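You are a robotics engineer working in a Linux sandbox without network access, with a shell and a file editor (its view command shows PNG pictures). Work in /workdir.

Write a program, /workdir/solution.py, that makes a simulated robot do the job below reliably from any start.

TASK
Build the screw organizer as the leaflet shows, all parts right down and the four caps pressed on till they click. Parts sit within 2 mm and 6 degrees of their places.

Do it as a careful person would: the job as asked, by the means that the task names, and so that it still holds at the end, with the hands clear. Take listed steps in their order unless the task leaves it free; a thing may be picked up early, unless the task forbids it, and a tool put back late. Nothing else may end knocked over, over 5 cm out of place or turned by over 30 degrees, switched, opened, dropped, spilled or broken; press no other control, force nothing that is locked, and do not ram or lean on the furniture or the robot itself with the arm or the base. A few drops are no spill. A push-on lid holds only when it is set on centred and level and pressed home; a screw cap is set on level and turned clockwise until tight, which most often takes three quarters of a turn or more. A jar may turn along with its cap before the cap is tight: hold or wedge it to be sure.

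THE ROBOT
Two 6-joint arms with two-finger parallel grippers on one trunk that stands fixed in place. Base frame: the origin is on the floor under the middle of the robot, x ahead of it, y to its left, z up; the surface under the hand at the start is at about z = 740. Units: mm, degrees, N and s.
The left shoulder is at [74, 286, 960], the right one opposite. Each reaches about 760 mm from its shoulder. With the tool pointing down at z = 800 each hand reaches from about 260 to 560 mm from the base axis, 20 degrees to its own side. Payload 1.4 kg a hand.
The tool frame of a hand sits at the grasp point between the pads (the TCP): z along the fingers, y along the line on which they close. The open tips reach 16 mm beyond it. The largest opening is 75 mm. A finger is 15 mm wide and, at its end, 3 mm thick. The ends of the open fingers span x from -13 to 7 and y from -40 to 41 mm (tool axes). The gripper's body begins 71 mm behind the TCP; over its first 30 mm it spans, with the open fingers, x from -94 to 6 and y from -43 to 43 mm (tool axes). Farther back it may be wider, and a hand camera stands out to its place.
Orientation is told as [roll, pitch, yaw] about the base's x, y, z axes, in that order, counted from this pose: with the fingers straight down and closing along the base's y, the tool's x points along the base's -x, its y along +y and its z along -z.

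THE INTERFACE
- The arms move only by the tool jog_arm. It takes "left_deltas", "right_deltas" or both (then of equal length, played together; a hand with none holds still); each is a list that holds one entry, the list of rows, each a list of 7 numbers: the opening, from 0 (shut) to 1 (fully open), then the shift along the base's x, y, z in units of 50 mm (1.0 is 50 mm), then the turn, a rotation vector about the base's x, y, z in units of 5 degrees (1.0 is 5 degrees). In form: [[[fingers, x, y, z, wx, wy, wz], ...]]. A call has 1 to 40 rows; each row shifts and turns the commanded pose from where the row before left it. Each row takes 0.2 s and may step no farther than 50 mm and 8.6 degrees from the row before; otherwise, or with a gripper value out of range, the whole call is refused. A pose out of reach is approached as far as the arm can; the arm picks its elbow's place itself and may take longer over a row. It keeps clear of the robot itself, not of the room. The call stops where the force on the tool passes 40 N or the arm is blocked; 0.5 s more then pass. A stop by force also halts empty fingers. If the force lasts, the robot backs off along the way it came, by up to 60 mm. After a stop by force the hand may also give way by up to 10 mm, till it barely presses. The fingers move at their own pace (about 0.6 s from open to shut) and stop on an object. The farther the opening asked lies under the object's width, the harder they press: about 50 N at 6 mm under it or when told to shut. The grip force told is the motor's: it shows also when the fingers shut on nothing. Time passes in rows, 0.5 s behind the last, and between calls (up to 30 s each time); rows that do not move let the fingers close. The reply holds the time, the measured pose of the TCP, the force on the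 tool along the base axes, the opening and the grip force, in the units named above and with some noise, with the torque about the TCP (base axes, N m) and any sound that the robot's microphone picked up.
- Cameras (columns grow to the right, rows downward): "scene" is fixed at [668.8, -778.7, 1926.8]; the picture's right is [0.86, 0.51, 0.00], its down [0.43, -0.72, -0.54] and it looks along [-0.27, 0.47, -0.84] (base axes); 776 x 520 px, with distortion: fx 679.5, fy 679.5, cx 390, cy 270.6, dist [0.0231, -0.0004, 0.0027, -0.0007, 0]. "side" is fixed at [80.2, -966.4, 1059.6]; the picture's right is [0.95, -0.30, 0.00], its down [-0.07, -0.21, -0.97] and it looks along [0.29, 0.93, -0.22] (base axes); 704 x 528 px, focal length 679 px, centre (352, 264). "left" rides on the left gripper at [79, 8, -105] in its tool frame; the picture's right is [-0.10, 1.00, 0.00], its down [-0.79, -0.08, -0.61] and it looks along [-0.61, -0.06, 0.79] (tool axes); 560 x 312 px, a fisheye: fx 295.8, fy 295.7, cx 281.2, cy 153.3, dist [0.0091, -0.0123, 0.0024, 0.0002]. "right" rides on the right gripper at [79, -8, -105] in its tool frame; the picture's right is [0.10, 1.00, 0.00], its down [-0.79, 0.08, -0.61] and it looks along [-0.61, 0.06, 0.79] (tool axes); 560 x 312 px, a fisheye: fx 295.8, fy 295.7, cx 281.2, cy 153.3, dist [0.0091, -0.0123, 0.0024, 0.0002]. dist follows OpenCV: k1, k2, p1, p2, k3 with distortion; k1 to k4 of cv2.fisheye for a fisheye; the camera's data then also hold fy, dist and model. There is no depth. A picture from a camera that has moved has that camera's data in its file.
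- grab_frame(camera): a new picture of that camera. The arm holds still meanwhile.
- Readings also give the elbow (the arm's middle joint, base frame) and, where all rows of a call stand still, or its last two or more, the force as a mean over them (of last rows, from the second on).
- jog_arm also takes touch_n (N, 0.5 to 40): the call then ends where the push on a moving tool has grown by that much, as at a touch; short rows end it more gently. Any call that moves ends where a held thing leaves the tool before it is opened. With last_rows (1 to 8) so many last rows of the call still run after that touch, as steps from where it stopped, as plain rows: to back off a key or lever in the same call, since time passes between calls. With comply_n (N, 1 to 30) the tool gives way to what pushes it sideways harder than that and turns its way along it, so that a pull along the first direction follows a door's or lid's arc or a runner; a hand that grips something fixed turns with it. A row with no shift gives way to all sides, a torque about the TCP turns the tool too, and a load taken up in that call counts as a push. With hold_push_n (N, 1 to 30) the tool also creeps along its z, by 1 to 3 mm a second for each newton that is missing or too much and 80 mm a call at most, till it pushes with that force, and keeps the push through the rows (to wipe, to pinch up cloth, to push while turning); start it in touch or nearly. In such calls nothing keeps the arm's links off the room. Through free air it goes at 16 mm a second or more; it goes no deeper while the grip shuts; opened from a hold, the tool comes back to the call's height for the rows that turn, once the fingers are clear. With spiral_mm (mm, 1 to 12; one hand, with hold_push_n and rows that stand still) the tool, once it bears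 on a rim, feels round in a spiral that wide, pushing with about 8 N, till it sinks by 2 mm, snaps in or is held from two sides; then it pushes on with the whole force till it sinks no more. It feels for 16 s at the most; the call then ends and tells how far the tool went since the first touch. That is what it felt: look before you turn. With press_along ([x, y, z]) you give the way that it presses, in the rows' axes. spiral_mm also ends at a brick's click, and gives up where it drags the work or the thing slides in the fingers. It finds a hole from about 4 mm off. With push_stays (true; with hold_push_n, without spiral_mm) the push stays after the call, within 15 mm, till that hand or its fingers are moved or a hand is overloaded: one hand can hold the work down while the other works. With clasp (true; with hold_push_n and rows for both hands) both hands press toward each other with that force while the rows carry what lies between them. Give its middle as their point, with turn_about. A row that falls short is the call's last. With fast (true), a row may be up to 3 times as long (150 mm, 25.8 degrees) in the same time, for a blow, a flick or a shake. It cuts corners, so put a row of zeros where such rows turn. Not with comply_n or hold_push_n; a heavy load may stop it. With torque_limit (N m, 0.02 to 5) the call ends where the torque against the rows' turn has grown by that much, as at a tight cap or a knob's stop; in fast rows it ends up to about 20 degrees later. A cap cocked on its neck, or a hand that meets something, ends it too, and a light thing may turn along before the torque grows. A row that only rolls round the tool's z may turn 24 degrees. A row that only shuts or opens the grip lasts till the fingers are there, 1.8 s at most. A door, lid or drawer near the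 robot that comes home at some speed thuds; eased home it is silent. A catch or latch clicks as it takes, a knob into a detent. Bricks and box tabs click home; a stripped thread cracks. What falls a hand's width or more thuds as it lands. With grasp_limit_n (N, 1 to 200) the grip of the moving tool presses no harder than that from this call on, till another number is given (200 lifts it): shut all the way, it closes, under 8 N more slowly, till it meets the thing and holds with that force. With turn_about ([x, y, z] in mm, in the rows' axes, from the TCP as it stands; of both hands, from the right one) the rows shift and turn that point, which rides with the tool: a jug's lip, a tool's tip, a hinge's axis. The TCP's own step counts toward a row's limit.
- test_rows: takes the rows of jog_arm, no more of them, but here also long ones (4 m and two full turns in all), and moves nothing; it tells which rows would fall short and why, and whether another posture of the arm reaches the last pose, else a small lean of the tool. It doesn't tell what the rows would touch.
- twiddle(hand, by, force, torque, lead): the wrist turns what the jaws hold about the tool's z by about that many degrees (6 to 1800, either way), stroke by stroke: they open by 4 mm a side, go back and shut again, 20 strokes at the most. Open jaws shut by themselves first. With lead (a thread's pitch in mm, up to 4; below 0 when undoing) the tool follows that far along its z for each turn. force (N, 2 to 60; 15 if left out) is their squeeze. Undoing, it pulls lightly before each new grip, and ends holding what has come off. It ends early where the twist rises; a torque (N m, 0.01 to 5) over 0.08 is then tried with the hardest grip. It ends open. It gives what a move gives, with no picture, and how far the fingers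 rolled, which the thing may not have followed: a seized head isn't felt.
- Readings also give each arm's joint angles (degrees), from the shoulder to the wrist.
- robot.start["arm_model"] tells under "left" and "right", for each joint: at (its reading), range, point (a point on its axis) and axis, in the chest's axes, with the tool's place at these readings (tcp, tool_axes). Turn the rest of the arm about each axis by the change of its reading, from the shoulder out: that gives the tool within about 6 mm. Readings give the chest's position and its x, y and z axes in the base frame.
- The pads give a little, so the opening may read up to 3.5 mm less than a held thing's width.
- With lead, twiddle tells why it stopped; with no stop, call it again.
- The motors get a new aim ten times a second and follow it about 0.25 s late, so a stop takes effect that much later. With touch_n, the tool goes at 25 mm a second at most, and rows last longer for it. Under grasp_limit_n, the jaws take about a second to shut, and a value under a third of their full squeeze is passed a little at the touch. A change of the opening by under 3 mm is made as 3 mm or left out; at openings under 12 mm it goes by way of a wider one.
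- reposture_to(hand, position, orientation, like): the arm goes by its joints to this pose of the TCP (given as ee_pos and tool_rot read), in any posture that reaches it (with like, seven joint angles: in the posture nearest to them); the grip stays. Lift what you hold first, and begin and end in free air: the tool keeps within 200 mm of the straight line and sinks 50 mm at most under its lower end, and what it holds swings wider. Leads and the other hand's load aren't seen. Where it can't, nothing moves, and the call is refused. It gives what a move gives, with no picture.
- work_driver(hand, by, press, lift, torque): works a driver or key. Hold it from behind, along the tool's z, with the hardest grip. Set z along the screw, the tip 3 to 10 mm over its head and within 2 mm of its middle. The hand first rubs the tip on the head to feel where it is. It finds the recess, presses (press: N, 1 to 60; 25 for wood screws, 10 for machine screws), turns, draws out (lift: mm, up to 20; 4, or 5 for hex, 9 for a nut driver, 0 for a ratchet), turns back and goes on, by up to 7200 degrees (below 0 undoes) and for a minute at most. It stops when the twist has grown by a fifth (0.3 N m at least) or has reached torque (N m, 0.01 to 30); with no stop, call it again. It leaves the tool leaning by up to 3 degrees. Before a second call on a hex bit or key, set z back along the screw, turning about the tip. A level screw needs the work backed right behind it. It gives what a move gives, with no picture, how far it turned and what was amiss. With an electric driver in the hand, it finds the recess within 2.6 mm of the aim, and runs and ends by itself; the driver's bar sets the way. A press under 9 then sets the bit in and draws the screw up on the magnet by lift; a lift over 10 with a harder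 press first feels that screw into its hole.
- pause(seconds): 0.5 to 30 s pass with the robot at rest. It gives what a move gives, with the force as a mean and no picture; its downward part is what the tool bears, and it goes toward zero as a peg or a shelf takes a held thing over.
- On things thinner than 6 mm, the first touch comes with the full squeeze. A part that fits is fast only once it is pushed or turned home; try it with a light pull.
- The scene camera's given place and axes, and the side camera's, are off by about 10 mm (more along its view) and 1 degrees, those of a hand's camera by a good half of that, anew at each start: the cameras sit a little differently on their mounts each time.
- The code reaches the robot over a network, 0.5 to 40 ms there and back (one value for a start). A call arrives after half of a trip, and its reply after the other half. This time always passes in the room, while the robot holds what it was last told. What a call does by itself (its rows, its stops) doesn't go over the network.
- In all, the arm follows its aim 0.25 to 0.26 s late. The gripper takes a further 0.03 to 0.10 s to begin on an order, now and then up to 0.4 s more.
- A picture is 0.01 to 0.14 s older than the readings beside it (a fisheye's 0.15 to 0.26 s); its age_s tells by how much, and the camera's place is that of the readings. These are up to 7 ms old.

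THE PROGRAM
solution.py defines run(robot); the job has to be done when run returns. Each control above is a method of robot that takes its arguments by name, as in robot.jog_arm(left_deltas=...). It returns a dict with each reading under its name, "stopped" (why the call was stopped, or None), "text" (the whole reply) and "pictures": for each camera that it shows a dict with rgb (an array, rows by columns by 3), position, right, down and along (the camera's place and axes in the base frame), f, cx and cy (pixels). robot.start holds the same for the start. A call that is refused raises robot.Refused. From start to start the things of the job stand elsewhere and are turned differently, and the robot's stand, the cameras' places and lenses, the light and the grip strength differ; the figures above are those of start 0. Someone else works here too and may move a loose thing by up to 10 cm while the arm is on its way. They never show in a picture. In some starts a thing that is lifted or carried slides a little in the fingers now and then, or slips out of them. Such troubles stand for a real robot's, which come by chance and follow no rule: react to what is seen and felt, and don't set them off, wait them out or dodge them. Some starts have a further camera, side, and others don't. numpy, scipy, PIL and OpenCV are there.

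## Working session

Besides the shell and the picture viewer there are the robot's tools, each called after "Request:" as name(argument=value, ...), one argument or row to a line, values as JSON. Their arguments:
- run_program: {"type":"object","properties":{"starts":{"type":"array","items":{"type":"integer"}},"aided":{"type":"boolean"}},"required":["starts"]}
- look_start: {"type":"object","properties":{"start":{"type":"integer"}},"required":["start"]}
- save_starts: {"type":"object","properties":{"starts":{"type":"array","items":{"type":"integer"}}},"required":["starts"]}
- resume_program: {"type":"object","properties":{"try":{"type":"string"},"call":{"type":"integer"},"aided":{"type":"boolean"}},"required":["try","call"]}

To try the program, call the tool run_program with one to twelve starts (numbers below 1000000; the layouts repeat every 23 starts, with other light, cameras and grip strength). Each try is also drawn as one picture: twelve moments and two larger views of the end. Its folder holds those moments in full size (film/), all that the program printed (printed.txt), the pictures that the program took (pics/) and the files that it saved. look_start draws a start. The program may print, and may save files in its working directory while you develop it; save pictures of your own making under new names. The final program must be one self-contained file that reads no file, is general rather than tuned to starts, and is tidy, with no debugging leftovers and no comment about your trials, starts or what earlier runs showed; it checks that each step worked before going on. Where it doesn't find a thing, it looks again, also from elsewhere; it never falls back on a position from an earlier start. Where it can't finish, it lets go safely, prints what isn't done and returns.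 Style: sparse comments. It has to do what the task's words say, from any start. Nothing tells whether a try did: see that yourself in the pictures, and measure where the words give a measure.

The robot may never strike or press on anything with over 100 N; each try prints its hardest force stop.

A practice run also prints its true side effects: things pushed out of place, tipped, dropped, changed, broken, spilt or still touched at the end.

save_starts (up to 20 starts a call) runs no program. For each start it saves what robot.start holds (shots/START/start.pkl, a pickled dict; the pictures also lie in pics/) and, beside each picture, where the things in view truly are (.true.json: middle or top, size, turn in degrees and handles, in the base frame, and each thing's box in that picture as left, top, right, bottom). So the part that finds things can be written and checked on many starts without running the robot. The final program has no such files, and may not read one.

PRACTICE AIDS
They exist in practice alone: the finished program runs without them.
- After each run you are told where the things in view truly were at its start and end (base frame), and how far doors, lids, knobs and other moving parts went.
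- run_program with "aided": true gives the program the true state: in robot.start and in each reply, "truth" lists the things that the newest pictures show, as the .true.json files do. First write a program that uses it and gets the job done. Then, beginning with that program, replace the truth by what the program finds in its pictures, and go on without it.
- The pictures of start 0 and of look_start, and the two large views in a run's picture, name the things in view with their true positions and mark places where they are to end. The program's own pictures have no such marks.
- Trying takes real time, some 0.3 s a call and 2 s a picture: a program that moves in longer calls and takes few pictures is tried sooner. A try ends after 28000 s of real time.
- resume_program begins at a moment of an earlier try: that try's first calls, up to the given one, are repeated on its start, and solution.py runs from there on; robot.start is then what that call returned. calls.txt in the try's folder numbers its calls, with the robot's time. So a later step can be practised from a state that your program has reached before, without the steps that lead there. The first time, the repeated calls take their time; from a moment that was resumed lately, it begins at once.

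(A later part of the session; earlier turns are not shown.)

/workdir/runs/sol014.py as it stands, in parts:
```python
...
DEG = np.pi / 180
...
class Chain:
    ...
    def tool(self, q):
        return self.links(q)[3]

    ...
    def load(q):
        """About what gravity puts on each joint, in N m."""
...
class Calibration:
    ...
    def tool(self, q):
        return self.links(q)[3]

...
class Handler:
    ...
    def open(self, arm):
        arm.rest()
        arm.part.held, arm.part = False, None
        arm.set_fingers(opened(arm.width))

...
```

```bash
cd /workdir && cat src/j_look.py src/k_handle.py
```

```text
# ---------------------------------------------------------------- looking round

class Looker:
    """Takes the hand cameras to where they see what is not yet known well enough."""

    SPOTS = grid(np.arange(-190, 191, 31.6), np.arange(-420, 421, 30), [25])

    def __init__(self, scene, mover):
        self.scene, self.mover = scene, mover

    def _clear(self, arm, cameras, points):
        """For each camera pose, how well it shows each point: 0 if out of view or behind the hand."""
        lens = arm.lens
        pixels = grid(*[np.arange(4, n, 8) for n in lens.size[::-1]])[:, ::-1]
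        lens.T = shift(Z, 1000) @ arm.model.mount()
        mask = Hits(gripper(shift(Z, 1000), arm.opening, FINGER_SEEN), lens.eye, lens.rays(pixels)).body < 0
        mask = cv2.erode(np.float32(mask).reshape(-1, len(range(4, lens.size[0], 8))), np.ones((3, 3)))
        pixels = lens.project(points, cameras)
        sharp = np.minimum(300 / norm(points - cameras[:, None, :3, 3]), 1.1) ** 2
        return sample(mask, pixels / 8 - 0.5) * lens.shows(pixels, 15) * sharp

    def _shown(self, arm, cameras):
        shown = self._clear(arm, cameras, self.SPOTS)
        for row, eye in zip(shown, cameras[:, :3, 3]):
            row *= Hits(self.scene.bodies(), eye, unit(self.SPOTS - eye)).depth > norm(self.SPOTS - eye) - 15
        return shown

    def sweep(self, arm, need, count):
        """Pictures that cover the arm's side of the table; need tells how much each spot still wants one."""
        views, own = [], np.clip(self.SPOTS[:, 1] * arm.side / 100 + 0.8, 0.1, 1)
        for _ in range(count):
            want = need * own
            options = [self.mover.vantages(arm, self.SPOTS[k], (230, 400), (40, 90), lambda q, cameras: RANDOM.random(len(q)), 10)
                       for k in RANDOM.choice(len(want), 5, p=want ** 2 / (want @ want))]
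            q, cameras = (np.concatenate(column) for column in zip(*options))
            if not len(q):
                continue
            shown = self._shown(arm, cameras)
            kit = self._clear(arm, cameras, grid((-100, 0, 100), np.arange(-350, 351, 70), [20])).sum(1)
            k = np.argmax(shown @ want * np.minimum(kit / 8, 1) / (4 + norm(q - arm.q)))
            self.mover.go(arm, q[k])
            view, = self.scene.shoot(arm)
            note('sweep', arm.hand, q[k] / DEG, 'err', (arm.q - q[k]) / DEG, 'q %.2f n %d' % (view.fit.quality, view.fit.count), view.placed)
            if view.placed:
                views.append(view)
                need *= 1 - 0.6 * shown[k]
                arm.asked = 0
        return views

    def find_missing(self, count=3):
        """Sweeps the table until every part is found."""
        scene, views, need = self.scene, [], np.ones(len(self.SPOTS))
        for _ in range(4):
            for arm in scene.arms:
                if arm.part is None:
                    views += self.sweep(arm, need, count)
                    self.mover.park(arm)
            views += scene.shoot(*scene.mounts)
            for material in (WALNUT, CHERRY, PINE):
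                missing = [part for part in scene.parts if part.T is None and part.kind.material == material]
                if missing:
                    search(scene, views, missing, self.mover.room())
            for part in scene.parts:
                if part.T is not None and not part.certain:
                    self.inspect(part)
            if all(part.T is not None for part in scene.parts):
                return
            count = 2

    def close_up(self, part, earlier):
        """A picture of a part from nearby and from a new side, by whichever free hand gets the better one."""
        spot, options = move(part.T, part.solid.centre), []
        points = move(part.T, part.solid.patches(30)[0])
        sides = unit(np.array([view.eye for view in earlier if view.fisheye] + [spot + Z]) - spot)

        def cost(q, cameras):
            to = cameras[:, :3, 3] - spot
            return norm(to) / 120 + 2 * (unit(to) @ sides.T).max(1) ** 3

        for arm in self.scene.arms:
            if arm.part is None:
                q, cameras = self.mover.vantages(arm, spot, (170 + part.solid.radius / 2, 380), (25, 75), cost, 25,
                                                 np.vstack(self.mover.cloud(arm.other, parked(arm.other))))
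                for posture, price, eye in zip(q, cost(q, cameras), cameras[:, :3, 3]):
                    hits = Hits(self.scene.bodies(part), eye, unit(points - eye))
                    options.append((price + 4 * np.mean(hits.depth < norm(points - eye) - 2), arm, posture))
        if not options:
            return []
        _, arm, posture = min(options, key=lambda option: option[0])
        self.mover.go(arm, posture)
        return [view for view in self.scene.shoot(arm) if view.placed]

    def inspect(self, part):
        """Looks closer until it is clear how a part lies; forgets it if it is not there."""
        fresh = []
        for _ in range(4):
            fresh += self.close_up(part, fresh + part.views[:1])
            if not fresh:
                continue
            views, others, kind = seeing(fresh + part.views, part.kind, part.T), self.scene.bodies(part), part.kind
            evidence = Evidence(views, others, kind.material)
            T, _ = climb(lambda poses: evidence.over(kind.solid, poses), guesses(kind, part.T[:3, 3], 8), 4, 12)
            fit = max((identify(kind, U, views, others, self.mover.room(part)) for U in (part.T, T)), key=lambda fit: fit.score)
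            part.settle(fit, views)
            note('inspect', kind.name, fit.T[:3, 3], 'q %.2f n %d lead %.0f' % (fit.quality, fit.count, fit.lead))
            if part.certain:
                return
        if not fresh or fit.quality < 0.4:
            part.T = None


# ---------------------------------------------------------------- taking, passing and letting go

def upward(tool):
    """The most upward way in the plane of the pads."""
    return unit(Z - tool[:3, 1] * tool[2, 1])


def squared(grip, planned):
    """A part's pose in the tool frame as the pads allow it: slid and turned between them, but not leaning."""
    return nudge(np.eye(4), gap(grip @ inv(planned), np.eye(4)) * [1, 0, 1, 0, 1, 0]) @ planned


def refit(solid, T, pivot, cov, views, others, tries=1):
    """Fits a part whose doubt is told about a pivot pose, with a wider doubt if the first fit is poor."""
    local, best = inv(pivot) @ T, None
    near = min(norm(T[:3, 3] - view.eye) / view.f[0] for view in views)
    for scale in 9 ** np.arange(tries):
        mm = np.sqrt(scale * (np.diag(cov)[:3].max() + np.diag(cov)[3:].max() * solid.radius ** 2))
        fit = fit_bodies(lambda U: [Body(solid, U @ local)], pivot, cov * scale, views, others, *stages_for(0.7 * mm / near))
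        fit.T = fit.T @ local
        if best is None or fit.score > best.score + 0.05 * best.count:
            best = fit
        if best.quality > 0.6:
            break
    return best


class Handler:
    """Picks parts up, passes them from hand to hand and lets them go."""

    def __init__(self, scene, mover):
        self.scene, self.mover = scene, mover

    def sight(self, arm, part, mm, degrees):
        """Refines a resting part's pose by the hand's own camera."""
        views = self.scene.shoot(arm)
        fit = refit(part.solid, part.T, part.T, spread((mm, mm, 0.5), (0.6, 0.6, degrees)), views, self.scene.bodies(part), 2)
        note('  sight', gap(fit.T, part.T) / np.repeat([1, DEG], 3), 'q %.2f n %d' % (fit.quality, fit.count))
        if fit.quality > 0.45:
            part.T = fit.T
        elif fit.count > 20:
            part.certain = False
            raise Trouble(f'the {part.kind.name} is not where it was')

    def regrip(self, arm, views, mm, degrees):
        """Refines how the part lies between the pads."""
        part = arm.part
        cov = spread((mm, 0.4, mm), (0.5, degrees, 0.5), arm.tool)
        fit = refit(part.solid, arm.tool @ squared(arm.grip, arm.planned), arm.tool, cov, views, self.scene.bodies(part), 3)
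        note('  regrip', gap(inv(arm.tool) @ fit.T, arm.grip) / np.repeat([1, DEG], 3), 'q %.2f n %d' % (fit.quality, fit.count), 'grip', gap(inv(arm.tool) @ fit.T, arm.planned) / np.repeat([1, DEG], 3))
        if fit.quality > 0.4:
            arm.grip, part.T = inv(arm.tool) @ fit.T, fit.T
        return fit.quality > 0.4

    def close(self, hold, part, seen):
        """Shuts the fingers on a part seen at a pose; the pads square it up."""
        arm, planned = hold.arm, inv(hold.G)
        grip = squared(inv(arm.tool) @ seen, planned)
        arm.set_fingers(0)
        note('  closed', arm.opening, hold.width, gap(grip, planned) / np.repeat([1, DEG], 3))
        if not hold.width - 4.5 < arm.opening < hold.width + 2:
            arm.set_fingers(opened(hold.width))
            part.certain = False
            raise Trouble(f'the fingers did not close on the {part.kind.name}')
        arm.part, arm.grip, arm.width, arm.planned, part.held = part, grip, hold.width, planned, True
        arm.take(arm.read)

    def pick(self, hold, part, T):
        """Takes a part by a grasp told for its pose T, which may be a twin of its own or lean a little."""
        arm, before = hold.arm, part.T
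        local, up = inv(part.T) @ T, upward(T @ hold.G)
        arm.asked = opened(hold.width, apart(local, part.kind.twins)[1].min())
        self.mover.come(arm, T @ hold.G, up, 30)
        self.sight(arm, part, 2, 3)
        if norm(move(part.T, part.solid.corners) - move(before, part.solid.corners)).max() > 9:
            raise Trouble(f'the {part.kind.name} has shifted')
        arm.line(shift(up, 10) @ part.T @ local @ hold.G)
        self.sight(arm, part, 0.7, 1.5)
        arm.reach(part.T @ local @ hold.G, 25)
        self.close(hold, part, part.T @ local)
        part.site = None
        self.mover.leave(arm, Z)
        self.regrip(arm, self.scene.shoot(arm), 1, 2)

    def hand_over(self, giver, taker, meetings):
        a, b, part = giver.arm, taker.arm, giver.arm.part
        b.asked = opened(taker.width)
        self.mover.park(b)
        for T in meetings:
            if self.mover.try_go(a, a.model.solve(T @ giver.G)):
                self.mover.approach(b, part.T @ taker.G @ shift(Z, -BACK_OFF))
                break
        else:
            raise Trouble('no way to a place where the hands can meet')
        fingers = gripper(inv(a.grip), a.opening, FINGER_SEEN)[:2]
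        off = np.eye(4)
        for back, mm, degrees in ((18, 2.5, 1.5), (0, 0.8, 0.7)):
            view, = self.scene.shoot(b)
            view.blockers = b.bodies()
            seen = off @ part.T
            fit = refit(part.solid, seen, seen, spread(mm, degrees), [view], [Body(f.solid, seen @ f.T) for f in fingers], 2)
            note('  meet', gap(fit.T, seen) / np.repeat([1, DEG], 3), 'q %.2f n %d' % (fit.quality, fit.count))
            if fit.quality > 0.4:
                off = fit.T @ inv(part.T)
            b.reach(off @ part.T @ taker.G @ shift(Z, -back), 30)
        self.close(taker, part, off @ part.T)
        self.open(a)
        part.held = True
        a.line(a.tool @ shift(Z, -BACK_OFF))
        self.regrip(b, self.scene.shoot(b), 1, 2)

    def open(self, arm):
        arm.rest()
        arm.part.held, arm.part = False, None
        arm.set_fingers(opened(arm.width))

    def push(self, arm, tool, part, depth, force):
        """Pushes a part down with the shut fingertips. Gives a picture of it afterwards."""
        arm.asked = 0
        self.mover.come(arm, tool, Z, 20)
        self.scene.shoot(arm)
        arm.reach(shift(Z, 5) @ tool, 30)
        arm.line(shift(Z, -depth - 1) @ tool, 25, False)
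        start = arm.tool
        for step in np.linspace(4, force, int(force / 7) + 1):
            arm.press(-step * Z, move(arm.tool, TIP * Z))
            part.clicked |= 'click' in arm.sounds
            note(' PUSH', step, gap(arm.tool, start) / np.repeat([1, DEG], 3), arm.force, part.clicked)
            if 'click' in arm.sounds or norm(gap(arm.tool, start)[:2]) > 3:
                break
        arm.rest(3)
        self.mover.leave(arm, Z)
        return self.scene.shoot(arm)
```

```bash
cd /workdir && cat src/m_insert.py src/p_main.py; ls dev; cat dev/log.py dev/full.py dev/stops.py
```

```text
# ---------------------------------------------------------------- setting a part in

HOVER, DIP, WALL_SLOPE = 4, 5, 11


class Insertion:
    """Sets the part that an arm holds into a site, watched by its own camera and the other hand's."""

    def __init__(self, handler, planner, arm, site):
        self.handler, self.scene, self.mover, self.arm, self.site = handler, handler.scene, handler.mover, arm, site
        self.part, self.kind = arm.part, arm.part.kind
        reach = planner.place(arm, self.kind, site, self.mover.room(), inv(squared(arm.grip, arm.planned))[None], np.array([arm.width]))
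        arm.grip, arm.planned = arm.grip @ inv(reach.twins[0]), arm.planned @ inv(reach.twins[0])
        arm.take(arm.read)
        self.release, self.lean = reach.stances[0]
        keys = move(site, self.kind.keys)
        self.mates = [p for key in keys for p in self.scene.parts
                      if p.kind is self.kind.mate and p.site is not None and norm(p.site[:2, 3] - key[:2]) < 40]
        self.first = norm(move(self.scene.kit, keys) - arm.chain.root).argmin()
        self.cameras = [arm]

    def goal(self, height):
        """The part's pose at a height over the site, in line with its mates as they stand."""
        T = shift(Z, height) @ self.site
        if self.mates:
            keys = move(T, self.kind.keys)
            wanted = np.array([move(mate.T @ inv(mate.site), key) for mate, key in zip(self.mates, keys)])
            swing = np.cross(unit(keys[-1] - keys[0]), unit(wanted[-1] - wanted[0]))
            T = nudge(T, np.r_[(wanted - keys).mean(0) * [1, 1, 0], swing * Z])
        return leaned(self.kind, T, self.lean)

    def crossing(self, rim):
        """The pose at a rim and which keys pass it. A wall goes in by one corner and leans on that post for room."""
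        T, keys = self.goal(self.kind.rims[rim]), self.kind.keys
        if self.kind not in WALLS:
            return T, np.ones(len(keys), bool)
        k, side = (self.first + rim) % 2, np.sign(keys[self.first, 0])
        slope = turn(Y, side * WALL_SLOPE / norm(keys[1] - keys[0]) / DEG)
        return T @ shift(X, side * (-2, 1)[rim]) @ pose(keys[k]) @ slope @ pose(-keys[k]), np.arange(2) == k

    def tool_for(self, T):
        return T @ inv(self.arm.grip)

    def drift(self):
        """How the keys move for a radian of the shoulder."""
        arm = self.arm
        return slopes(lambda q: move(arm.model.tool(q) @ arm.grip, self.kind.keys).mean(1), arm.q)[:, 1]

    def hover(self, rim, aside):
        """The tool pose from which the shoulder alone dips the keys through a rim, and the errors against it."""
        arm, keys, way = self.arm, self.kind.keys, self.drift()
        T, passing = self.crossing(rim)
        q = arm.model.solve(self.tool_for(pose(self.site[:3, :2] @ aside) @ T))
        tool = arm.model.tool(q + SHOULDER_JOINT * HOVER / way[2])
        allowed = 0.5 * self.kind.play * np.where(passing, 1, 2.5)[:, None]

        def errors(tools):
            off = move(tools @ arm.grip, keys) - move(tool @ arm.grip, keys)
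            level = (off - off[..., 2:] * way / way[2]) @ self.site[:3, :2] / allowed
            return np.concatenate([level.reshape(off.shape[:-2] + (-1,)), off[..., 2] / 2,
                                   gap(tools, tool)[..., 3:] / (1.5 * DEG)], -1)

        return tool, errors

    def offset(self, rim):
        """Where the keys that pass a rim are against it, in the site's axes."""
        T, passing = self.crossing(rim)
        return (move(self.part.T, self.kind.keys) - move(T, self.kind.keys))[passing].mean(0) @ self.site[:3, :3]

    def height(self):
        return (self.kind.foot(self.part.T) - self.kind.foot(self.site))[2, 3]

    def bundle(self, views):
        arm, mates = self.arm, self.mates
        tool = views[0].T @ inv(arm.model.mount())
        self.part.T = tool @ arm.grip
        return Bundle([self.part] + mates, [tool[:3, 3]] + [m.kind.foot(m.site)[:3, 3] for m in mates],
                      [tool @ squared(arm.grip, arm.planned)] + [m.site for m in mates],
                      [spread((0.8, 0.6, 0.8), (0.8, 1, 0.8), tool)] + [m.kind.slack(m.site) for m in mates],
                      views, self.scene.bodies(self.part, *mates))

    def doubt(self, views, rim):
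        """How loosely some views would fix the keys against their places, measured by the play."""
        bundle, total = self.bundle(views), []
        cov = bundle.foresee()
        for k, key in enumerate(move(self.part.T, self.kind.keys)):
            K = bundle.change(0, key) - (bundle.change(1 + k, key) if self.mates else 0)
            K = self.site[:3, :3].T @ K[:3] / np.r_[self.kind.play, 1][:, None]
            total.append(np.trace(K @ cov @ K.T))
        return np.sqrt(np.average(total, weights=0.15 + self.crossing(rim)[1]))

    def post_watcher(self, rim):
        """Brings the other hand's camera to where it adds most to what the own one sees."""
        arm, other = self.arm, self.arm.other
        keys = move(self.part.T, self.kind.keys)[self.crossing(rim)[1]]
        spot, nearest = keys.mean(0), 140 + norm(keys - keys.mean(0)).max()
        q = arm.model.rough(np.array([arm.tool] + [self.tool_for(self.goal(h)) for h in (self.release, self.kind.rims[0] + 40)]))

        def aim(hand, camera, bodies):
            L = lever(spot, camera[:3, 3])
            hand.lens.T, hand.lens.cov = camera, L @ spread(0.15, 0.1) @ L.T
            hand.lens.blockers = bodies
            return hand.lens

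        def cost(q, cameras):
            to = cameras[:, :3, 3] - spot
            return norm(to) / 130 + (unit(to) @ unit(own.eye - spot)) ** 2 + 1.5 * RANDOM.random(len(q))

        own, other.asked = aim(arm, arm.tool @ arm.model.mount(), arm.bodies()), 0
        postures, cameras = self.mover.vantages(other, spot, (nearest, 400), (15, 70), cost, 30,
                                                np.concatenate(self.mover.cloud(arm, q), 1).reshape(-1, 3))
        doubts = np.array([self.doubt([own, aim(other, camera, arm.bodies() + other.bodies(posture))], rim)
                           for posture, camera in zip(postures, cameras)])
        note('  watcher', np.sort(doubts)[::10], len(doubts), 'own', self.doubt([own], rim).round(2))
        if any(self.mover.try_go(other, postures[k]) for k in np.argsort(doubts)[:6]):
            self.cameras = [arm, other]
        elif len(self.cameras) == 1:
            self.cameras = [arm, *self.scene.mounts]

    def measure(self, afresh=False):
        """Finds the part in the hand and its mates in new pictures; afresh, it may have slid."""
        arm, views = self.arm, self.scene.shoot(*self.cameras)
        for again in (afresh, True):
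            if again:
                self.handler.regrip(arm, views, 1.5, 2.5)
            qualities = self.bundle(views).fit()
            note('   bundle', qualities, gap(inv(arm.tool) @ self.part.T @ inv(arm.planned), np.eye(4)) / np.repeat([1, DEG], 3),
                 *[gap(m.T, m.site) / np.repeat([1, DEG], 3) for m in self.mates])
            if qualities[0] > 0.45:
                arm.grip = inv(arm.tool) @ self.part.T
                return
        arm.take(arm.read)
        raise Trouble(f'the {self.kind.name} is not seen in the hand')

    def line_up(self, rim, aside):
        for look in range(5):
            tool, errors = self.hover(rim, aside)
            note('  lineup', errors(self.arm.tool))
            if look and abs(errors(self.arm.tool)).max() < 1.2:
                return
            if apart(tool, self.arm.tool)[0] > 4:
                self.arm.line(tool, 25)
            self.arm.trim(errors, 6)
            self.measure()

    def pass_rim(self, rim):
        """Dips the keys through a rim. Each miss tells where the gap is not, and so where to try next."""
        arm, play = self.arm, self.kind.play
        gaps, odds, aside = RANDOM.standard_t(3, (400, 2)) * 0.4, np.ones(400), np.zeros(2)
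        for attempt in range(10):
            self.line_up(rim, aside)
            for deeper in (0, 3):
                arm.dip(-(self.offset(rim)[2] + DIP + deeper) / self.drift()[2], False)
                felt = -self.offset(rim)[2]
                self.measure()
                note(' DIP', self.kind.name, rim, attempt, 'felt %.1f seen %.1f' % (felt, -self.offset(rim)[2]), self.offset(rim), aside)
                if self.offset(rim)[2] < -2.2:
                    return
            odds *= np.where((abs(gaps - self.offset(rim)[:2]) < 0.8 * play).all(1), 0.3, 1)
            likely = (abs(gaps[:, None] - gaps) < 0.6 * play).all(2) @ odds
            aside = gaps[likely.argmax()]
            arm.dip((HOVER - self.offset(rim)[2]) / self.drift()[2], True)
            if attempt % 3 == 2:
                self.post_watcher(rim)
                self.measure(True)
        raise Trouble(f'the {self.kind.name} does not go in')

    def seat(self):
        """Lowers the part and presses it home; tells whether it clicked."""
        arm, sounds = self.arm, ''
        if self.kind in WALLS:
            arm.line(self.tool_for(self.goal(EARLY)), 25, False)
        if self.release:
            return False
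        arm.line(self.tool_for(self.goal(-1.5)), 30, False)
        snaps = self.kind is CAP and self.mates
        for force in (4, 9, 15, 22, 30):
            sounds += arm.sounds
            arm.press(-force * Z, self.part.T[:3, 3] if snaps else arm.tool[:3, 3])
            sounds += arm.sounds
            felt, f = self.height(), arm.force
            self.measure()
            note(' PRESS', force, 'felt %.1f seen %.1f' % (felt, self.height()), f, 'click' in sounds)
            if 'click' in sounds if snaps else self.height() < 0.8 or force > 10:
                break
        arm.rest(3)
        return 'click' in sounds

    def run(self):
        arm = self.arm
        self.mover.come(arm, self.tool_for(self.crossing(0)[0]), Z, 12)
        for rim in range(len(self.kind.rims)):
            if not rim or self.kind in WALLS:
                self.post_watcher(rim)
                self.measure(True)
            self.pass_rim(rim)
        self.part.clicked = self.seat()
        self.handler.open(arm)
        self.part.certain = False
        self.mover.leave(arm, upward(arm.tool))
        return self.scene.shoot(*self.cameras)


# ---------------------------------------------------------------- the job

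class Builder:
    def __init__(self, robot):
        self.scene = Scene(robot)
        self.mover = Mover(self.scene)
        self.looker, self.planner = Looker(self.scene, self.mover), Planner(self.scene, self.mover)
        self.handler = Handler(self.scene, self.mover)

    def open_sites(self, kind):
        return [site for site in kind.sites if not any(part.site is site for part in self.scene.parts)]

    def carry(self, part, site):
        """Takes a part to a site, through as many hands as it needs. Gives pictures of it as it was let go."""
        for _ in range(5):
            holds, T = self.planner.holds(part, site)
            if not part.held:
                self.handler.pick(holds[0], part, T)
            elif len(holds) > 1:
                self.handler.hand_over(*holds[:2], self.planner.meetings(part.kind, *holds[:2], 6))
            else:
                return Insertion(self.handler, self.planner, holds[0].arm, site).run()
        raise Trouble(f'the {part.kind.name} does not come to lie right in the hand')

    def locate(self, part, site, views):
        """Finds a part that was let go in or over a site. Gives how high its keys stand."""
        kind, others, views = part.kind, self.scene.bodies(part), list(views)
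        rise = max(part.T[2, 3] - site[2, 3], 0)
        middle = shift(Z, -rise / 2) @ part.T
        for _ in range(3):
            home = refit(part.solid, site, kind.foot(site), kind.slack(site), views, others)
            free = refit(part.solid, middle, middle, spread((0.8, 0.8, 1 + rise / 2), 2), views, others, 2)
            fit = free if free.score > home.score + 0.06 * home.count else home
            note(' LOCATE', 'home', gap(home.T, site) / np.repeat([1, DEG], 3), 'q %.2f n %d s %.0f' % (home.quality, home.count, home.score),
                 'free', gap(free.T, site) / np.repeat([1, DEG], 3), 'q %.2f n %d s %.0f' % (free.quality, free.count, free.score))
            if fit.quality > 0.5 and fit.count > 50:
                break
            views += self.looker.close_up(part, views)
        off = move(fit.T, kind.keys) - move(site, kind.keys)
        if fit.quality < 0.4 or norm(off[:, :2]).max() > 6 or fit.T[2, 2] < 0.96:
            raise Trouble(f'the {kind.name} is not in its place')
        part.T = fit.T
        return off[:, 2]

    def finish(self, part, site, views):
        """Checks a part that was let go, and pushes it down until it is home."""
        for force in (15, 25, 32, None) if part.kind is CAP else (5, 10, 18, None):
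            rises = self.locate(part, site, views)
            if rises.max() < (1 if force else 1.5) and (part.kind is not CAP or part.clicked or not force):
                note(' FINAL', gap(part.T, site) / np.repeat([1, DEG], 3))
                part.site, part.certain = site, True
                return
            if force:
                along = np.clip((rises - rises.mean()) @ part.kind.keys[:, 0] / 8, -40, 40) * bool(part.kind.stock)
                spot = move(part.T, np.array([along, 0, part.solid.high[2]]))
                views = self.handler.push(*self.planner.poke(part, spot, rises.mean()), part, rises.mean(), force)
        raise Trouble(f'the {part.kind.name} does not go down')

    def begin(self):
        self.scene.find_kit()
        for arm in self.scene.arms:
            self.mover.park(arm)
        self.looker.find_missing()

    def step(self):
        """Sets one more part in; tells whether there was one."""
        for kind in ORDER:
            sites = self.open_sites(kind)
            if sites:
                parts = [part for part in self.scene.parts if part.kind is kind and part.site is None and part.T is not None]
                if not parts:
                    self.looker.find_missing()
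                    return True
                part, site = next(((p, self.site) for p in parts if p.held), None) or self.planner.jobs(kind, parts, sites)[0]
                self.site = site
                try:
                    self.finish(part, site, self.carry(part, site))
                except Trouble as trouble:
                    note('TROUBLE', trouble)
                    part.fails += 1
                    self.recover()
                return True
        return False

    def recover(self):
        """Gets the arms clear and finds out where the parts are now."""
        for arm in self.scene.arms:
            if arm.part is not None and arm.opening < arm.width - 3.7:
                arm.part.held, arm.part.T, arm.part = False, None, None
            if not arm.aim_known:
                arm.regain()
            if self.mover.spare(arm, arm.q[None], np.full((1, 3), 1e4))[0] < 0:
                self.mover.leave(arm, Z)
        for part in self.scene.parts:
            if part.T is not None and not part.certain and not part.held:
                part.views = []
                self.looker.inspect(part)
        if any(part.T is None for part in self.scene.parts):
            self.looker.find_missing()
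dyn.py
dyn2.py
full.py
log.py
stops.py
survey.py
import pickle, time as _time
class TimeUp(BaseException): pass
class Logged:
    deadline=1e99
    def __init__(self, robot):
        self._r=robot; self.start=robot.start; self.Refused=robot.Refused; self.calls=[]; self.n=0
    def __getattr__(self, name):
        f=getattr(self._r,name)
        def call(**kw):
            if _time.time()>self.deadline: raise TimeUp
            try: r=f(**kw)
            except self.Refused as e:
                self.calls.append((name,kw,e)); raise
            self.calls.append((name,kw,r)); self.n+=1
            if 'time_s' in r: self.t=r['time_s']
            return r
        return call
    def dump(self):
        def slim(r):
            if isinstance(r,Exception): return RuntimeError(str(r))
            r=dict(r)
            if r.get('pictures'): r['pictures']={k:{**p,'rgb':cv2.imencode('.png',np.ascontiguousarray(p['rgb']))[1]} for k,p in r['pictures'].items()}
            return r
        pickle.dump((self.start,[(n,k,slim(r)) for n,k,r in self.calls]),open('log.pkl','wb'))
_LOG=open('dev.txt','a',buffering=1)
def note(*a):
    with np.printoptions(precision=2,suppress=True,linewidth=200): print(*a,file=_LOG)
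import os, traceback
def save_state(b, robot, name):
    sc=b.scene
    def site(p):
        return None if p.site is None else [k for k,s in enumerate(p.kind.sites) if s is p.site][0]
    st=dict(parts=[(p.T,site(p),p.held,p.fails,p.certain) for p in sc.parts],mounts=sc.mounts,start=robot.start,
            arms=[(dict(x=a.model.x,P=a.model.P,kit=a.model.kit),{k:v for k,v in vars(a).items() if k not in('robot','chain','lens','model','part','other')},
                   None if a.part is None else sc.parts.index(a.part)) for a in sc.arms], n=robot.n)
    pickle.dump(st,open(name,'wb'))
def load_state(b, st):
    sc=b.scene; sc.mounts=st['mounts']
    for p,(T,k,p.held,p.fails,p.certain) in zip(sc.parts,st['parts']):
        p.T=T; p.site=None if k is None else p.kind.sites[k]
    for a,(m,d,k) in zip(sc.arms,st['arms']):
        vars(a.model).update(m); vars(a).update(d); a.part=None if k is None else sc.parts[k]
def run(robot):
    robot=Logged(robot); st=None
    if RESUME:
        st=pickle.load(open(RESUME,'rb')); robot.start=st['start']; robot.n=st['n']
    b=Builder(robot); t0=_time.time(); robot.deadline=t0+60*MINUTES
    seq=PLANS.get(int(os.getcwd().split('start')[-1].split('_')[0])) if 'start' in os.getcwd() else globals().get('SEQ')
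    if seq=='stops':
        try: return stops(b,robot)
        finally: robot.dump()
    if seq:
        full=b.open_sites; seq=[(ORDER['plxwsc'.index(g[0])],[int(c) for c in g[1:]]) for g in seq.split()]
        def staged(kind):
            for k,idx in seq:
                left=[s for s in full(k) if any(s is k.sites[i] for i in idx)]
                if left: return left if k is kind else []
            return []
        b.open_sites=staged
    try:
        if st: load_state(b,st)
        else: b.begin()
        for k in range(STEPS):
            save_state(b,robot,'state%d.pkl'%robot.n)
            note('=== step',sum(p.site is not None for p in b.scene.parts),'call',robot.n,'t',getattr(robot,'t',0),'real %.0f cpu %.0f'%(_time.time()-t0,_time.process_time()))
            if not b.step(): break
    except TimeUp: note('time is up')
    except Exception: note(traceback.format_exc()); print(traceback.format_exc()[-300:])
    finally:
        save_state(b,robot,'state%d.pkl'%robot.n)
        note('=== end',sum(p.site is not None for p in b.scene.parts),'call',robot.n,'t',getattr(robot,'t',0),'real %.0f cpu %.0f'%(_time.time()-t0,_time.process_time())); robot.dump()
def stops(b, robot):
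    sc=b.scene; sc.find_kit()
    for arm in sc.arms: b.mover.park(arm)
    arm=sc.arms[1]; sc.shoot(arm); arm.asked=0
    def probe(tag):
        c=arm.aim.copy(); out=[]
        for w in (1,-1):
            q=arm.send(list(np.linspace(arm.aim,c+w*3*DEG,5)[1:])+[c+w*3*DEG]*3); out.append((arm.aim-q)/DEG)
        arm.take(arm.send(np.linspace(arm.aim,c,3)[1:])); note(tag,'centre',(out[0]+out[1]).ravel()/2-arm._lead(c,0)/DEG,'band',(out[0]-out[1]).ravel()/2)
    home=pose([0,-30,130])@turn(Y,170)
    b.mover.go(arm,arm.model.solve(home)); sc.shoot(arm); probe('start'); probe('again')
    for name,opt,z in (('touch',dict(touch_n=6),30),('touch',dict(touch_n=6),30),('force',{},-90)):
        arm.line(home); arm.line(shift(Z,-70)@home)
        d=gap(shift(Z,z-130)@home,arm.tool)
        try: arm.follow(arm.model.solve(nudge(arm.tool,np.outer(ease(12),d))),False,**opt); note('no stop',arm.tool[:3,3],arm.force)
        except Trouble as t: note(t,arm.tool[:3,3],arm.force)
        arm.line(home); probe('after '+name)
        arm.regain(); note('regained',robot.calls[-1][2]['text'][:200].replace('\n',' | ') if isinstance(robot.calls[-1][2],dict) else robot.calls[-1][2],arm.tool[:3,3]); probe('after regain')
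    # out of reach
    try: arm.send([arm.chain.solve(shift(X,600)@arm.chain.tool(arm.aim))*[1,1,0,1,1,1]+[0,0,KINK,0,0,0]]*0+[arm.aim])
    except Trouble as t: note(t)
```

```bash
cd /workdir && cat summ.py strip.py env.py rec.py; grep -n "did not close" -B12 runs/014_start59/dev.txt | cut -c1-200 | head -60
```

```text
import sys,re,glob
for d in sorted(glob.glob('runs/%s*'%sys.argv[1])):
    L=open(d+'/dev.txt').read().split('\n'); print('##',d)
    steps=[]; cur=None
    for l in L:
        if l.startswith('==='): cur=[l]; steps.append(cur)
        elif cur: cur.append(l)
    for st in steps:
        h=st[0].split(); txt='\n'.join(st)
        kind=re.findall(r'^holds (\D+)[-\d.]+ (.*)',txt,re.M)
        arms=''.join(a[0] for a in re.findall(r"'(left|right)'",kind[0][1])) if kind else ''
        dips=' '.join('%s:%s'%(r,s) for r,s in re.findall(r'DIP \D+(\d) \d felt \S+ seen (\S+)',txt))
        pr=' '.join('%s>%s%s'%(f,s,'!' if c=='True' else '') for f,s,c in re.findall(r'PRESS (\d+) felt \S+ seen (\S+) \[.*\] (\w+)',txt))
        fin=' '.join(re.findall(r'FINAL \[(.*)\]',txt)); fin=' '.join('%.1f'%float(x) for x in fin.split())
        tr='; '.join(re.findall(r'TROUBLE (.*)',txt)+re.findall(r'^\S*(?:Error|Trouble).*',txt,re.M))
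        short=len(sys.argv)>2 and not tr and dips.count(':')<5 and h[1]!='end'
        if not short: print(h[2],'c'+h[4],'t%.0f'%float(h[6]),'r'+h[8],(kind[0][0].strip() if kind else ''),arms,'T%d'%txt.count('  trim'),'D',dips,'P',pr,'F',fin,tr[:150])
"""strip.py run from to [cols]: the pictures taken between two calls, with moves listed."""
from env import *
start,calls=pickle.load(open('/workdir/runs/%s/log.pkl'%sys.argv[1],'rb')); a,b=int(sys.argv[2]),int(sys.argv[3]); ims=[]
for i in range(a,min(b,len(calls))):
    n,k,r=calls[i]
    if n=='grab_frame':
        im=cv2.imdecode(r['pictures'][k['camera']]['rgb'],1); im=cv2.resize(im,(560,312)); cv2.putText(im,'%d %s'%(i,k['camera']),(4,14),0,.5,(255,255,0),1); ims.append(im)
    elif isinstance(r,dict) and len(sys.argv)<6:
        h='left' if 'left_deltas' in k else 'right'
        print(i,h[0],len(k[h+'_deltas'][0]),'t',r['time_s'],r[h+'_ee_pos'],r[h+'_tool_rot'],'F',r[h+'_ft_force'],r[h+'_opening'],[l for l in r['text'].split('\n') if 'heard' in l or 'stopped' in l] or '')
c=int(sys.argv[4]) if len(sys.argv)>4 else 2
ims+=[0*ims[0]]*(-len(ims)%c); save('a',np.vstack([np.hstack(ims[i:i+c]) for i in range(0,len(ims),c)]))
import os; os.environ['OMP_NUM_THREADS']='1'; os.environ['OPENBLAS_NUM_THREADS']='1'
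import time,glob,sys
from tools import *
for f in sorted(glob.glob('/workdir/src/*.py')): exec(compile(open(f).read(),f,'exec'))
np.set_printoptions(precision=2,suppress=True,linewidth=170)
def kitc(s):
    t=truth(s); w=[o['centre'] for o in t if 'wall' in o['name'] or 'divider' in o['name']]
    C={0:(395,-120),9:(395,30),14:(395,30),17:(395,-20),2:(445,30),8:(445,30),3:(445,-70),6:(445,-70),11:(445,-20),13:(445,-20),21:(445,-120),7:(545,-220),10:(545,-220),20:(545,-220),22:(545,-120)}
    return np.array(C.get(s%23,(495,30)),float)
def kitT(s): return pose([*kitc(s),740])
def overlay(v,B,k=2,others=[],im=None):
    if im is None: im=cv2.resize(np.clip(v.smooth*1.3,0,255).astype(np.uint8),None,fx=k,fy=k,interpolation=cv2.INTER_CUBIC)
    o=Outline(v,B,others,v.eye,2,1.5)
    t,w=o.match(np.zeros(6),0.8)
    for u,ww in zip(o.pixels,w):
        cv2.circle(im,tuple(np.round(((u+.5)*k-.5)*16).astype(int)),8,(0,255,0) if ww>.5 else (255,0,255),-1,cv2.LINE_AA,4)
    return im
def rp(f):
    p=json.load(open(f[:-4]+'.json')); p['rgb']=cv2.imread(f)[...,::-1].copy(); return p
class Fake:
    Refused=RuntimeError
    def __init__(s,start): s.start=start
class Replay:
    Refused=RuntimeError
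    def __init__(s,folder,check=True):
        s.start,s.calls=pickle.load(open(folder+'/log.pkl','rb')); s.n=0; s.t=0
    def __getattr__(s,name):
        def call(**kw):
            n,k,r=s.calls[s.n]; s.n+=1
            assert n==name,(n,name,s.n)
            if isinstance(r,Exception): raise r
            r=dict(r); s.t=r.get('time_s',s.t)
            if r.get('pictures'): r['pictures']={k:{**p,'rgb':cv2.imdecode(p['rgb'],1)} for k,p in r['pictures'].items()}
            return r
        return call
VERB=[True]
def note(*a):
    if VERB[0]: print(*a)
SOLIDS={k.name:k.solid for k in ORDER}; SOLIDS.update({'F%d'%s:FINGER_SEEN[s] for s in SIGNS}); SOLIDS['P']=PALM; SOLIDS.update({'L%d'%i:s for i,s in enumerate(LINKS)})
KINDS={k.name:k for k in ORDER}
class Rec:
    def __init__(s,folder):
        folder='/workdir/runs/'+folder; s.start,s.calls=pickle.load(open(folder+'/log.pkl','rb')); s.fits=pickle.load(open(folder+'/fits.pkl','rb'))
    def view(s,d):
        p=s.calls[d['call']][2]['pictures'][d['name']]; v=View({**p,'rgb':cv2.imdecode(p['rgb'],1)})
        v.T=d['T']; v.cast=d['cast']; v.robot=[Body(SOLIDS[n],T) for n,T in d['robot']]; return v
    def get(s,f): return [s.view(d) for d in f['views']], KIT+[Body(SOLIDS[n],T) for n,T in f['others']]
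    def show(s,f,T=None,k=2,crop=None):
        views,others=s.get(f); ims=[]
        for v in views:
            b=Body(SOLIDS[f['kind']],f['fit'] if T is None else T); im=overlay(v,[b],k,others)
            if crop:
                c=v.project(b.T[:3,3][None])[0]; x,y=np.clip(c-np.array(crop)/2,0,v.size-crop).astype(int); im=im[y*k:(y+crop[1])*k,x*k:(x+crop[0])*k]
            ims.append(im)
        return ims
"""Replays a run with the solution it was made with; records every refit call in a neutral form."""
import os,sys,pickle,copy,inspect; os.environ['OMP_NUM_THREADS']='1'; os.environ['OPENBLAS_NUM_THREADS']='1'
import numpy as np, cv2
class Replay:
    Refused=RuntimeError
    def __init__(s,folder):
        s.start,s.calls=pickle.load(open(folder+'/log.pkl','rb')); s.n=0
    def __getattr__(s,name):
        def call(**kw):
            n,k,r=s.calls[s.n]; s.n+=1
            assert n==name,(n,name,s.n)
            if isinstance(r,Exception): raise r
            r=dict(r)
            if r.get('pictures'): r['pictures']={k:{**p,'rgb':cv2.imdecode(p['rgb'],1)} for k,p in r['pictures'].items()}
            return r
        return call
folder=os.path.abspath(sys.argv[1]); src=open('/workdir/runs/sol%s.py'%os.path.basename(folder)[:3]).read()
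os.makedirs('/tmp/rp%d'%os.getpid(),exist_ok=True); os.chdir('/tmp/rp%d'%os.getpid())
G={'__name__':'sol'}; exec(compile(src,'sol','exec'),G)
rob=Replay(folder); out=[]
names={id(k.solid):k.name for k in G['ORDER']}
names.update({id(G['FINGER_SEEN'][s]):'F%d'%s for s in (-1,1)}); names[id(G['PALM'])]='P'; names.update({id(s):'L%d'%i for i,s in enumerate(G['LINKS'])})
def bl(B): return [(names[id(b.solid)],b.T.copy()) for b in B if id(b.solid) in names]
g0=G['Scene']._grab
def grab(self,name):
    v=g0(self,name); v.call=rob.n-1; return v
G['Scene']._grab=grab
r0=G['refit']
def refit(solid,T,pivot,cov,views,others,*a,**k):
    fit=r0(solid,T,pivot,cov,views,others,*a,**k); L=inspect.stack()[1].frame.f_locals; arm=L.get('arm'); ex={}
    if arm is not None and arm.part is not None: ex=dict(mount=arm.model.mount(),planned=arm.planned,hand=arm.hand,grip=arm.grip)
    out.append(dict(who=inspect.stack()[1].function,kind=names[id(solid)],T=T,pivot=pivot,cov=cov,others=bl(others),fit=fit.T,q=fit.quality,n=fit.count,call=rob.n,**ex,
        views=[dict(call=v.call,name=v.name,T=v.T.copy(),cast=v.cast,robot=bl(v.robot)) for v in views]))
    return fit
G['refit']=refit
G['Logged'].dump=lambda s:None; G['save_state']=lambda *a:None
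G['run'](rob); print(folder,rob.n,len(rob.calls),len(out))
pickle.dump(out,open(folder+'/fits.pkl','wb'))
263-=== step 3 call 226 t 335.3 real 836 cpu 65
264-costs cross divider [[1.6]] [[0, 0]]
265-holds cross divider 1.4 [('right', [-56.0, 0.0, 18.0], [0.13, 0.0, -0.99])]
266-    cam right [ 0.96 -0.75 -0.29  0.04 -0.12 -0.2 ] q 0.82 n 515
267-  sight [-0.02 -0.17 -0.19 -0.34 -0.    0.01] q 0.72 n 130
268-    cam right [-0.44  0.38  0.12  0.05  0.01  0.15] q 0.72 n 505
269-  sight [ 1.39  0.24 -0.13 -0.65  4.18 -0.55] q 0.70 n 115
270-   trim [13.45 -0.86 26.36 -0.13 -2.57  0.44] [-0.    4.33  0.42 -0.   -0.26  0.54]
271-   trim [ 7.21 -0.89 25.05 -0.16 -0.13  0.34] [-0.    4.43 -0.   -1.02 -0.23  0.22]
272-   trim [ 6.6  -0.54 24.47 -0.09  1.37  0.34] [-0.    4.27 -0.   -1.15 -0.12  0.21]
273-   trim [ 4.98 -0.29 23.74 -0.04  3.2   0.35] [-0.    2.71  1.84 -3.45 -0.    0.42]
274-  closed 0.0 6.0 [ 3.32  0.   21.19  0.    0.06  0.  ]
275:TROUBLE the fingers did not close on the cross divider
```

```bash
cd /workdir && python strip.py 014_start59 226 244 2 | cut -c1-170; grep -n "did not close" -B10 runs/014_start67/dev.txt | cut -c1-150 | head -30
```

```text
226 r 18 t 340.4 [367.4, -277.5, 835.8] [4.8, -7.6, -91.4] F [0.9, -0.2, -0.1] 22.0 
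228 r 8 t 342.6 [371.7, -274.6, 819.4] [5.9, -7.5, -90.5] F [0.1, -0.9, 11.3] 22.0 
230 r 11 t 345.6 [373.9, -274.6, 816.3] [1.1, -8.1, -90.3] F [1.2, 0.0, 18.3] 22.2 
231 r 6 t 347.3 [367.9, -274.7, 814.7] [-1.4, -7.9, -90.2] F [-0.1, -0.9, 17.3] 22.2 
232 r 6 t 349.0 [367.6, -274.9, 813.9] [-2.9, -7.8, -90.1] F [-2.4, 0.2, 17.0] 22.2 
233 r 6 t 350.8 [365.9, -275.0, 812.9] [-4.8, -7.7, -89.9] F [-0.9, -0.1, 15.4] 22.2 
234 r 6 t 352.5 [364.5, -274.9, 812.4] [-5.0, -7.7, -89.9] F [1.6, -0.7, 19.1] 22.2 
235 r 2 t 353.7 [362.5, -274.3, 815.0] [-5.1, -7.4, -89.8] F [-0.1, -1.5, 18.0] 0.0 
236 r 2 t 354.8 [358.2, -274.0, 815.6] [-6.1, -7.3, -89.5] F [-2.8, -1.2, 17.9] 21.6 
237 r 7 t 356.8 [355.1, -275.1, 830.2] [-6.8, -7.7, -89.3] F [2.1, 0.6, 0.0] 22.0 
238 r 15 t 360.5 [328.4, -410.4, 1029.4] [-0.3, -15.5, -22.6] F [0.1, -0.1, -0.1] 22.0 
239 l 40 t 369.1 [333.1, -253.2, 841.3] [48.4, -18.0, -133.8] F [0.3, -1.1, 3.2] 0.0 
240 l 1 t 369.9 [335.0, -252.6, 842.4] [48.5, -18.0, -133.7] F [0.5, -1.3, -1.2] 0.0 
242 r 17 t 374.5 [357.7, -388.8, 834.3] [21.8, -12.3, 46.4] F [-1.5, 2.0, -1.0] 22.0 
313-holds cross divider 1.1 [('right', [42.0, 0.0, 24.0], [0.26, 0.0, -0.97])]
314-    cam right [ 1.01 -0.02  0.02 -0.02 -0.14 -0.15] q 0.82 n 402
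315-  sight [-0.27  0.18  0.06 -0.03  0.15  0.25] q 0.71 n 108
316-    cam right [ 0.1   0.15 -0.19 -0.04  0.05 -0.01] q 0.83 n 419
317-  sight [-0.1  -0.03  0.11 -0.06 -0.31 -0.04] q 0.71 n 115
318-   trim [13.5  -3.56 20.46 -0.67 -2.55  0.21] [-0.    2.01  1.16 -0.    0.74 -0.  ]
319-   trim [13.44 -3.21 20.14 -0.57 -2.54  0.23] [-0.    1.98  1.14 -0.    0.82 -0.  ]
320-   trim [13.06 -3.3  19.82 -0.61 -2.46  0.23] [-0.    1.96  1.1  -0.    0.75 -0.  ]
321-   trim [12.62 -3.66 19.71 -0.77 -2.35  0.22] [-0.    1.98  1.06 -0.    0.61 -0.  ]
322-  closed 0.0 6.0 [ 8.17  0.   14.78  0.    0.85  0.  ]
323:TROUBLE the fingers did not close on the cross divider
```

View /workdir/v/a.png

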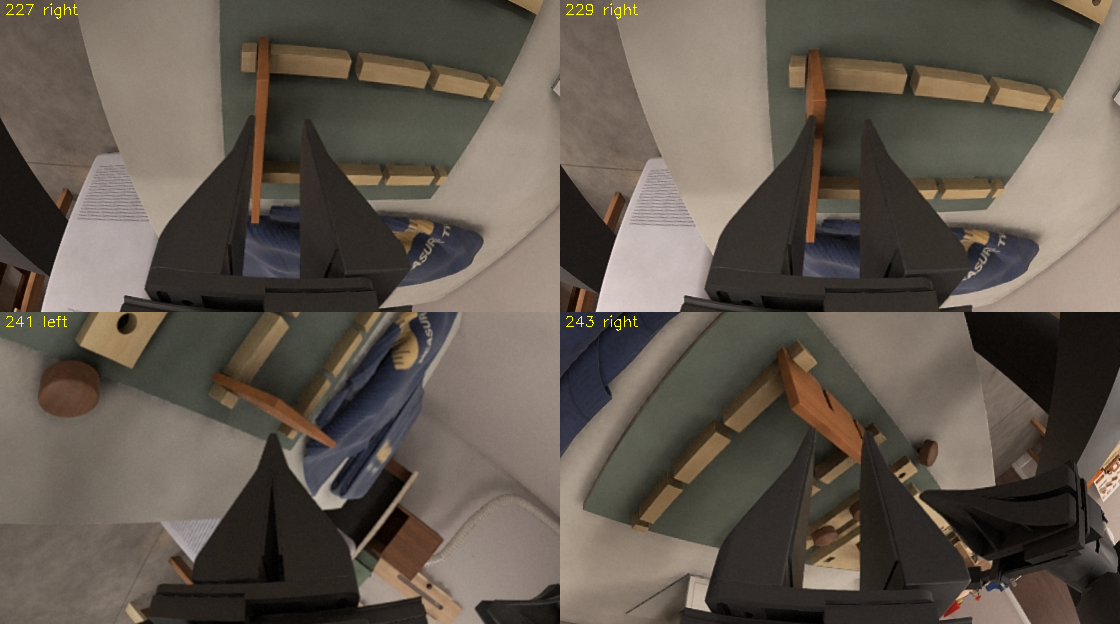

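```bash
cd /workdir && cat > rp.py <<'EOF'
"""Replay helper: G, rob = prepare('014_start59'); hook things; go()."""
import os,sys,pickle; os.environ['OMP_NUM_THREADS']='1'; os.environ['OPENBLAS_NUM_THREADS']='1'
import numpy as np, cv2
np.set_printoptions(precision=2,suppress=True,linewidth=190)
class Done(BaseException): pass
class Replay:
    Refused=RuntimeError
    def __init__(s,folder,last):
        s.start,s.calls=pickle.load(open(folder+'/log.pkl','rb')); s.n=0; s.last=min(last,len(s.calls))
    def __getattr__(s,name):
        def call(**kw):
            if s.n>=s.last: raise Done
            n,k,r=s.calls[s.n]; s.n+=1
            assert n==name,(n,name,s.n)
            if isinstance(r,Exception): raise r
            r=dict(r)
            if r.get('pictures'): r['pictures']={k:{**p,'rgb':cv2.imdecode(p['rgb'],1)} for k,p in r['pictures'].items()}
            return r
        return call
def prepare(name,last=10**9):
    folder='/workdir/runs/'+name; src=open('/workdir/runs/sol%s.py'%name[:3]).read()
    d='/tmp/rp%d_%s'%(os.getpid(),name); os.makedirs(d,exist_ok=True); os.chdir(d)
    G={'__name__':'sol'}; exec(compile(src,'sol','exec'),G); rob=Replay(folder,last)
    G['Logged'].dump=lambda s:None; G['save_state']=lambda *a:None
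    def go():
        try: G['run'](rob)
        except Done: pass
    return G,rob,go
EOF
cat > t52.py <<'EOF'
from rp import *
G,rob,go=prepare(sys.argv[1],int(sys.argv[3])); a=int(sys.argv[2]); DEG=G['DEG']
f0=G['Arm'].follow
def follow(self,path,free=True,**k):
    b=self.bias.copy(); f0(self,path,free,**k)
    e=G['gap'](self.tool,self.model.tool(np.asarray(path)[-1]))/np.repeat([1,DEG],3)
    if rob.n>a: print(rob.n-1,self.hand[0],free,'qerr',(self.q-path[-1])/DEG,'err',e[:3],'bias',b/DEG,'goal',self.model.tool(path[-1])[:3,3])
G['Arm'].follow=follow
go()
EOF
time python t52.py 014_start59 205 232
```

```text
207 r False qerr [ 0.    0.19  0.08 -0.48  0.05  0.  ] err [ 0.94  0.71 -1.6 ] bias [ 0.08 -0.28 -0.13 -1.    1.    0.51] goal [-55.14  31.65  91.37]
210 r False qerr [-0.   -1.47 -1.38  1.63  0.45 -0.03] err [ 4.23  2.5  16.54] bias [ 0.08 -0.28 -0.13 -1.    1.    0.51] goal [-54.08  32.58  69.15]
223 r True qerr [ 0.07  0.09 -0.61 -0.07  0.22  0.07] err [2.41 2.32 2.25] bias [ 0.08 -0.28 -0.13 -1.    1.    0.51] goal [-49.94  33.02 131.42]
226 r True qerr [ 0.23 -0.11 -0.17 -1.35  0.88  0.47] err [ 7.23 -1.33  0.95] bias [ 0.08 -0.31  0.06 -0.98  1.    0.51] goal [ -86.83 -254.92   92.71]
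228 r True qerr [-0.05 -2.21 -1.41  0.48  0.42 -0.04] err [13.11 -1.31 15.17] bias [ 0.01 -0.28  0.11 -0.79  0.81  0.36] goal [ -87.19 -254.54   62.5 ]
230 r True qerr [-0.06 -3.3  -2.31  2.83  0.22 -0.5 ] err [12.14 -0.76 23.7 ] bias [ 0.01 -0.09  0.3  -0.94  0.81  0.36] goal [ -83.89 -254.15   51.67]
231 r True qerr [ 0.   -3.23 -1.52  2.55  0.22 -0.43] err [ 7.73 -0.54 20.8 ] bias [ 0.01  0.1   0.49 -1.    0.81  0.52] goal [ -85.1  -254.39   53.39]
real	0m38.009s
user	0m37.609s
sys	0m0.380s
```

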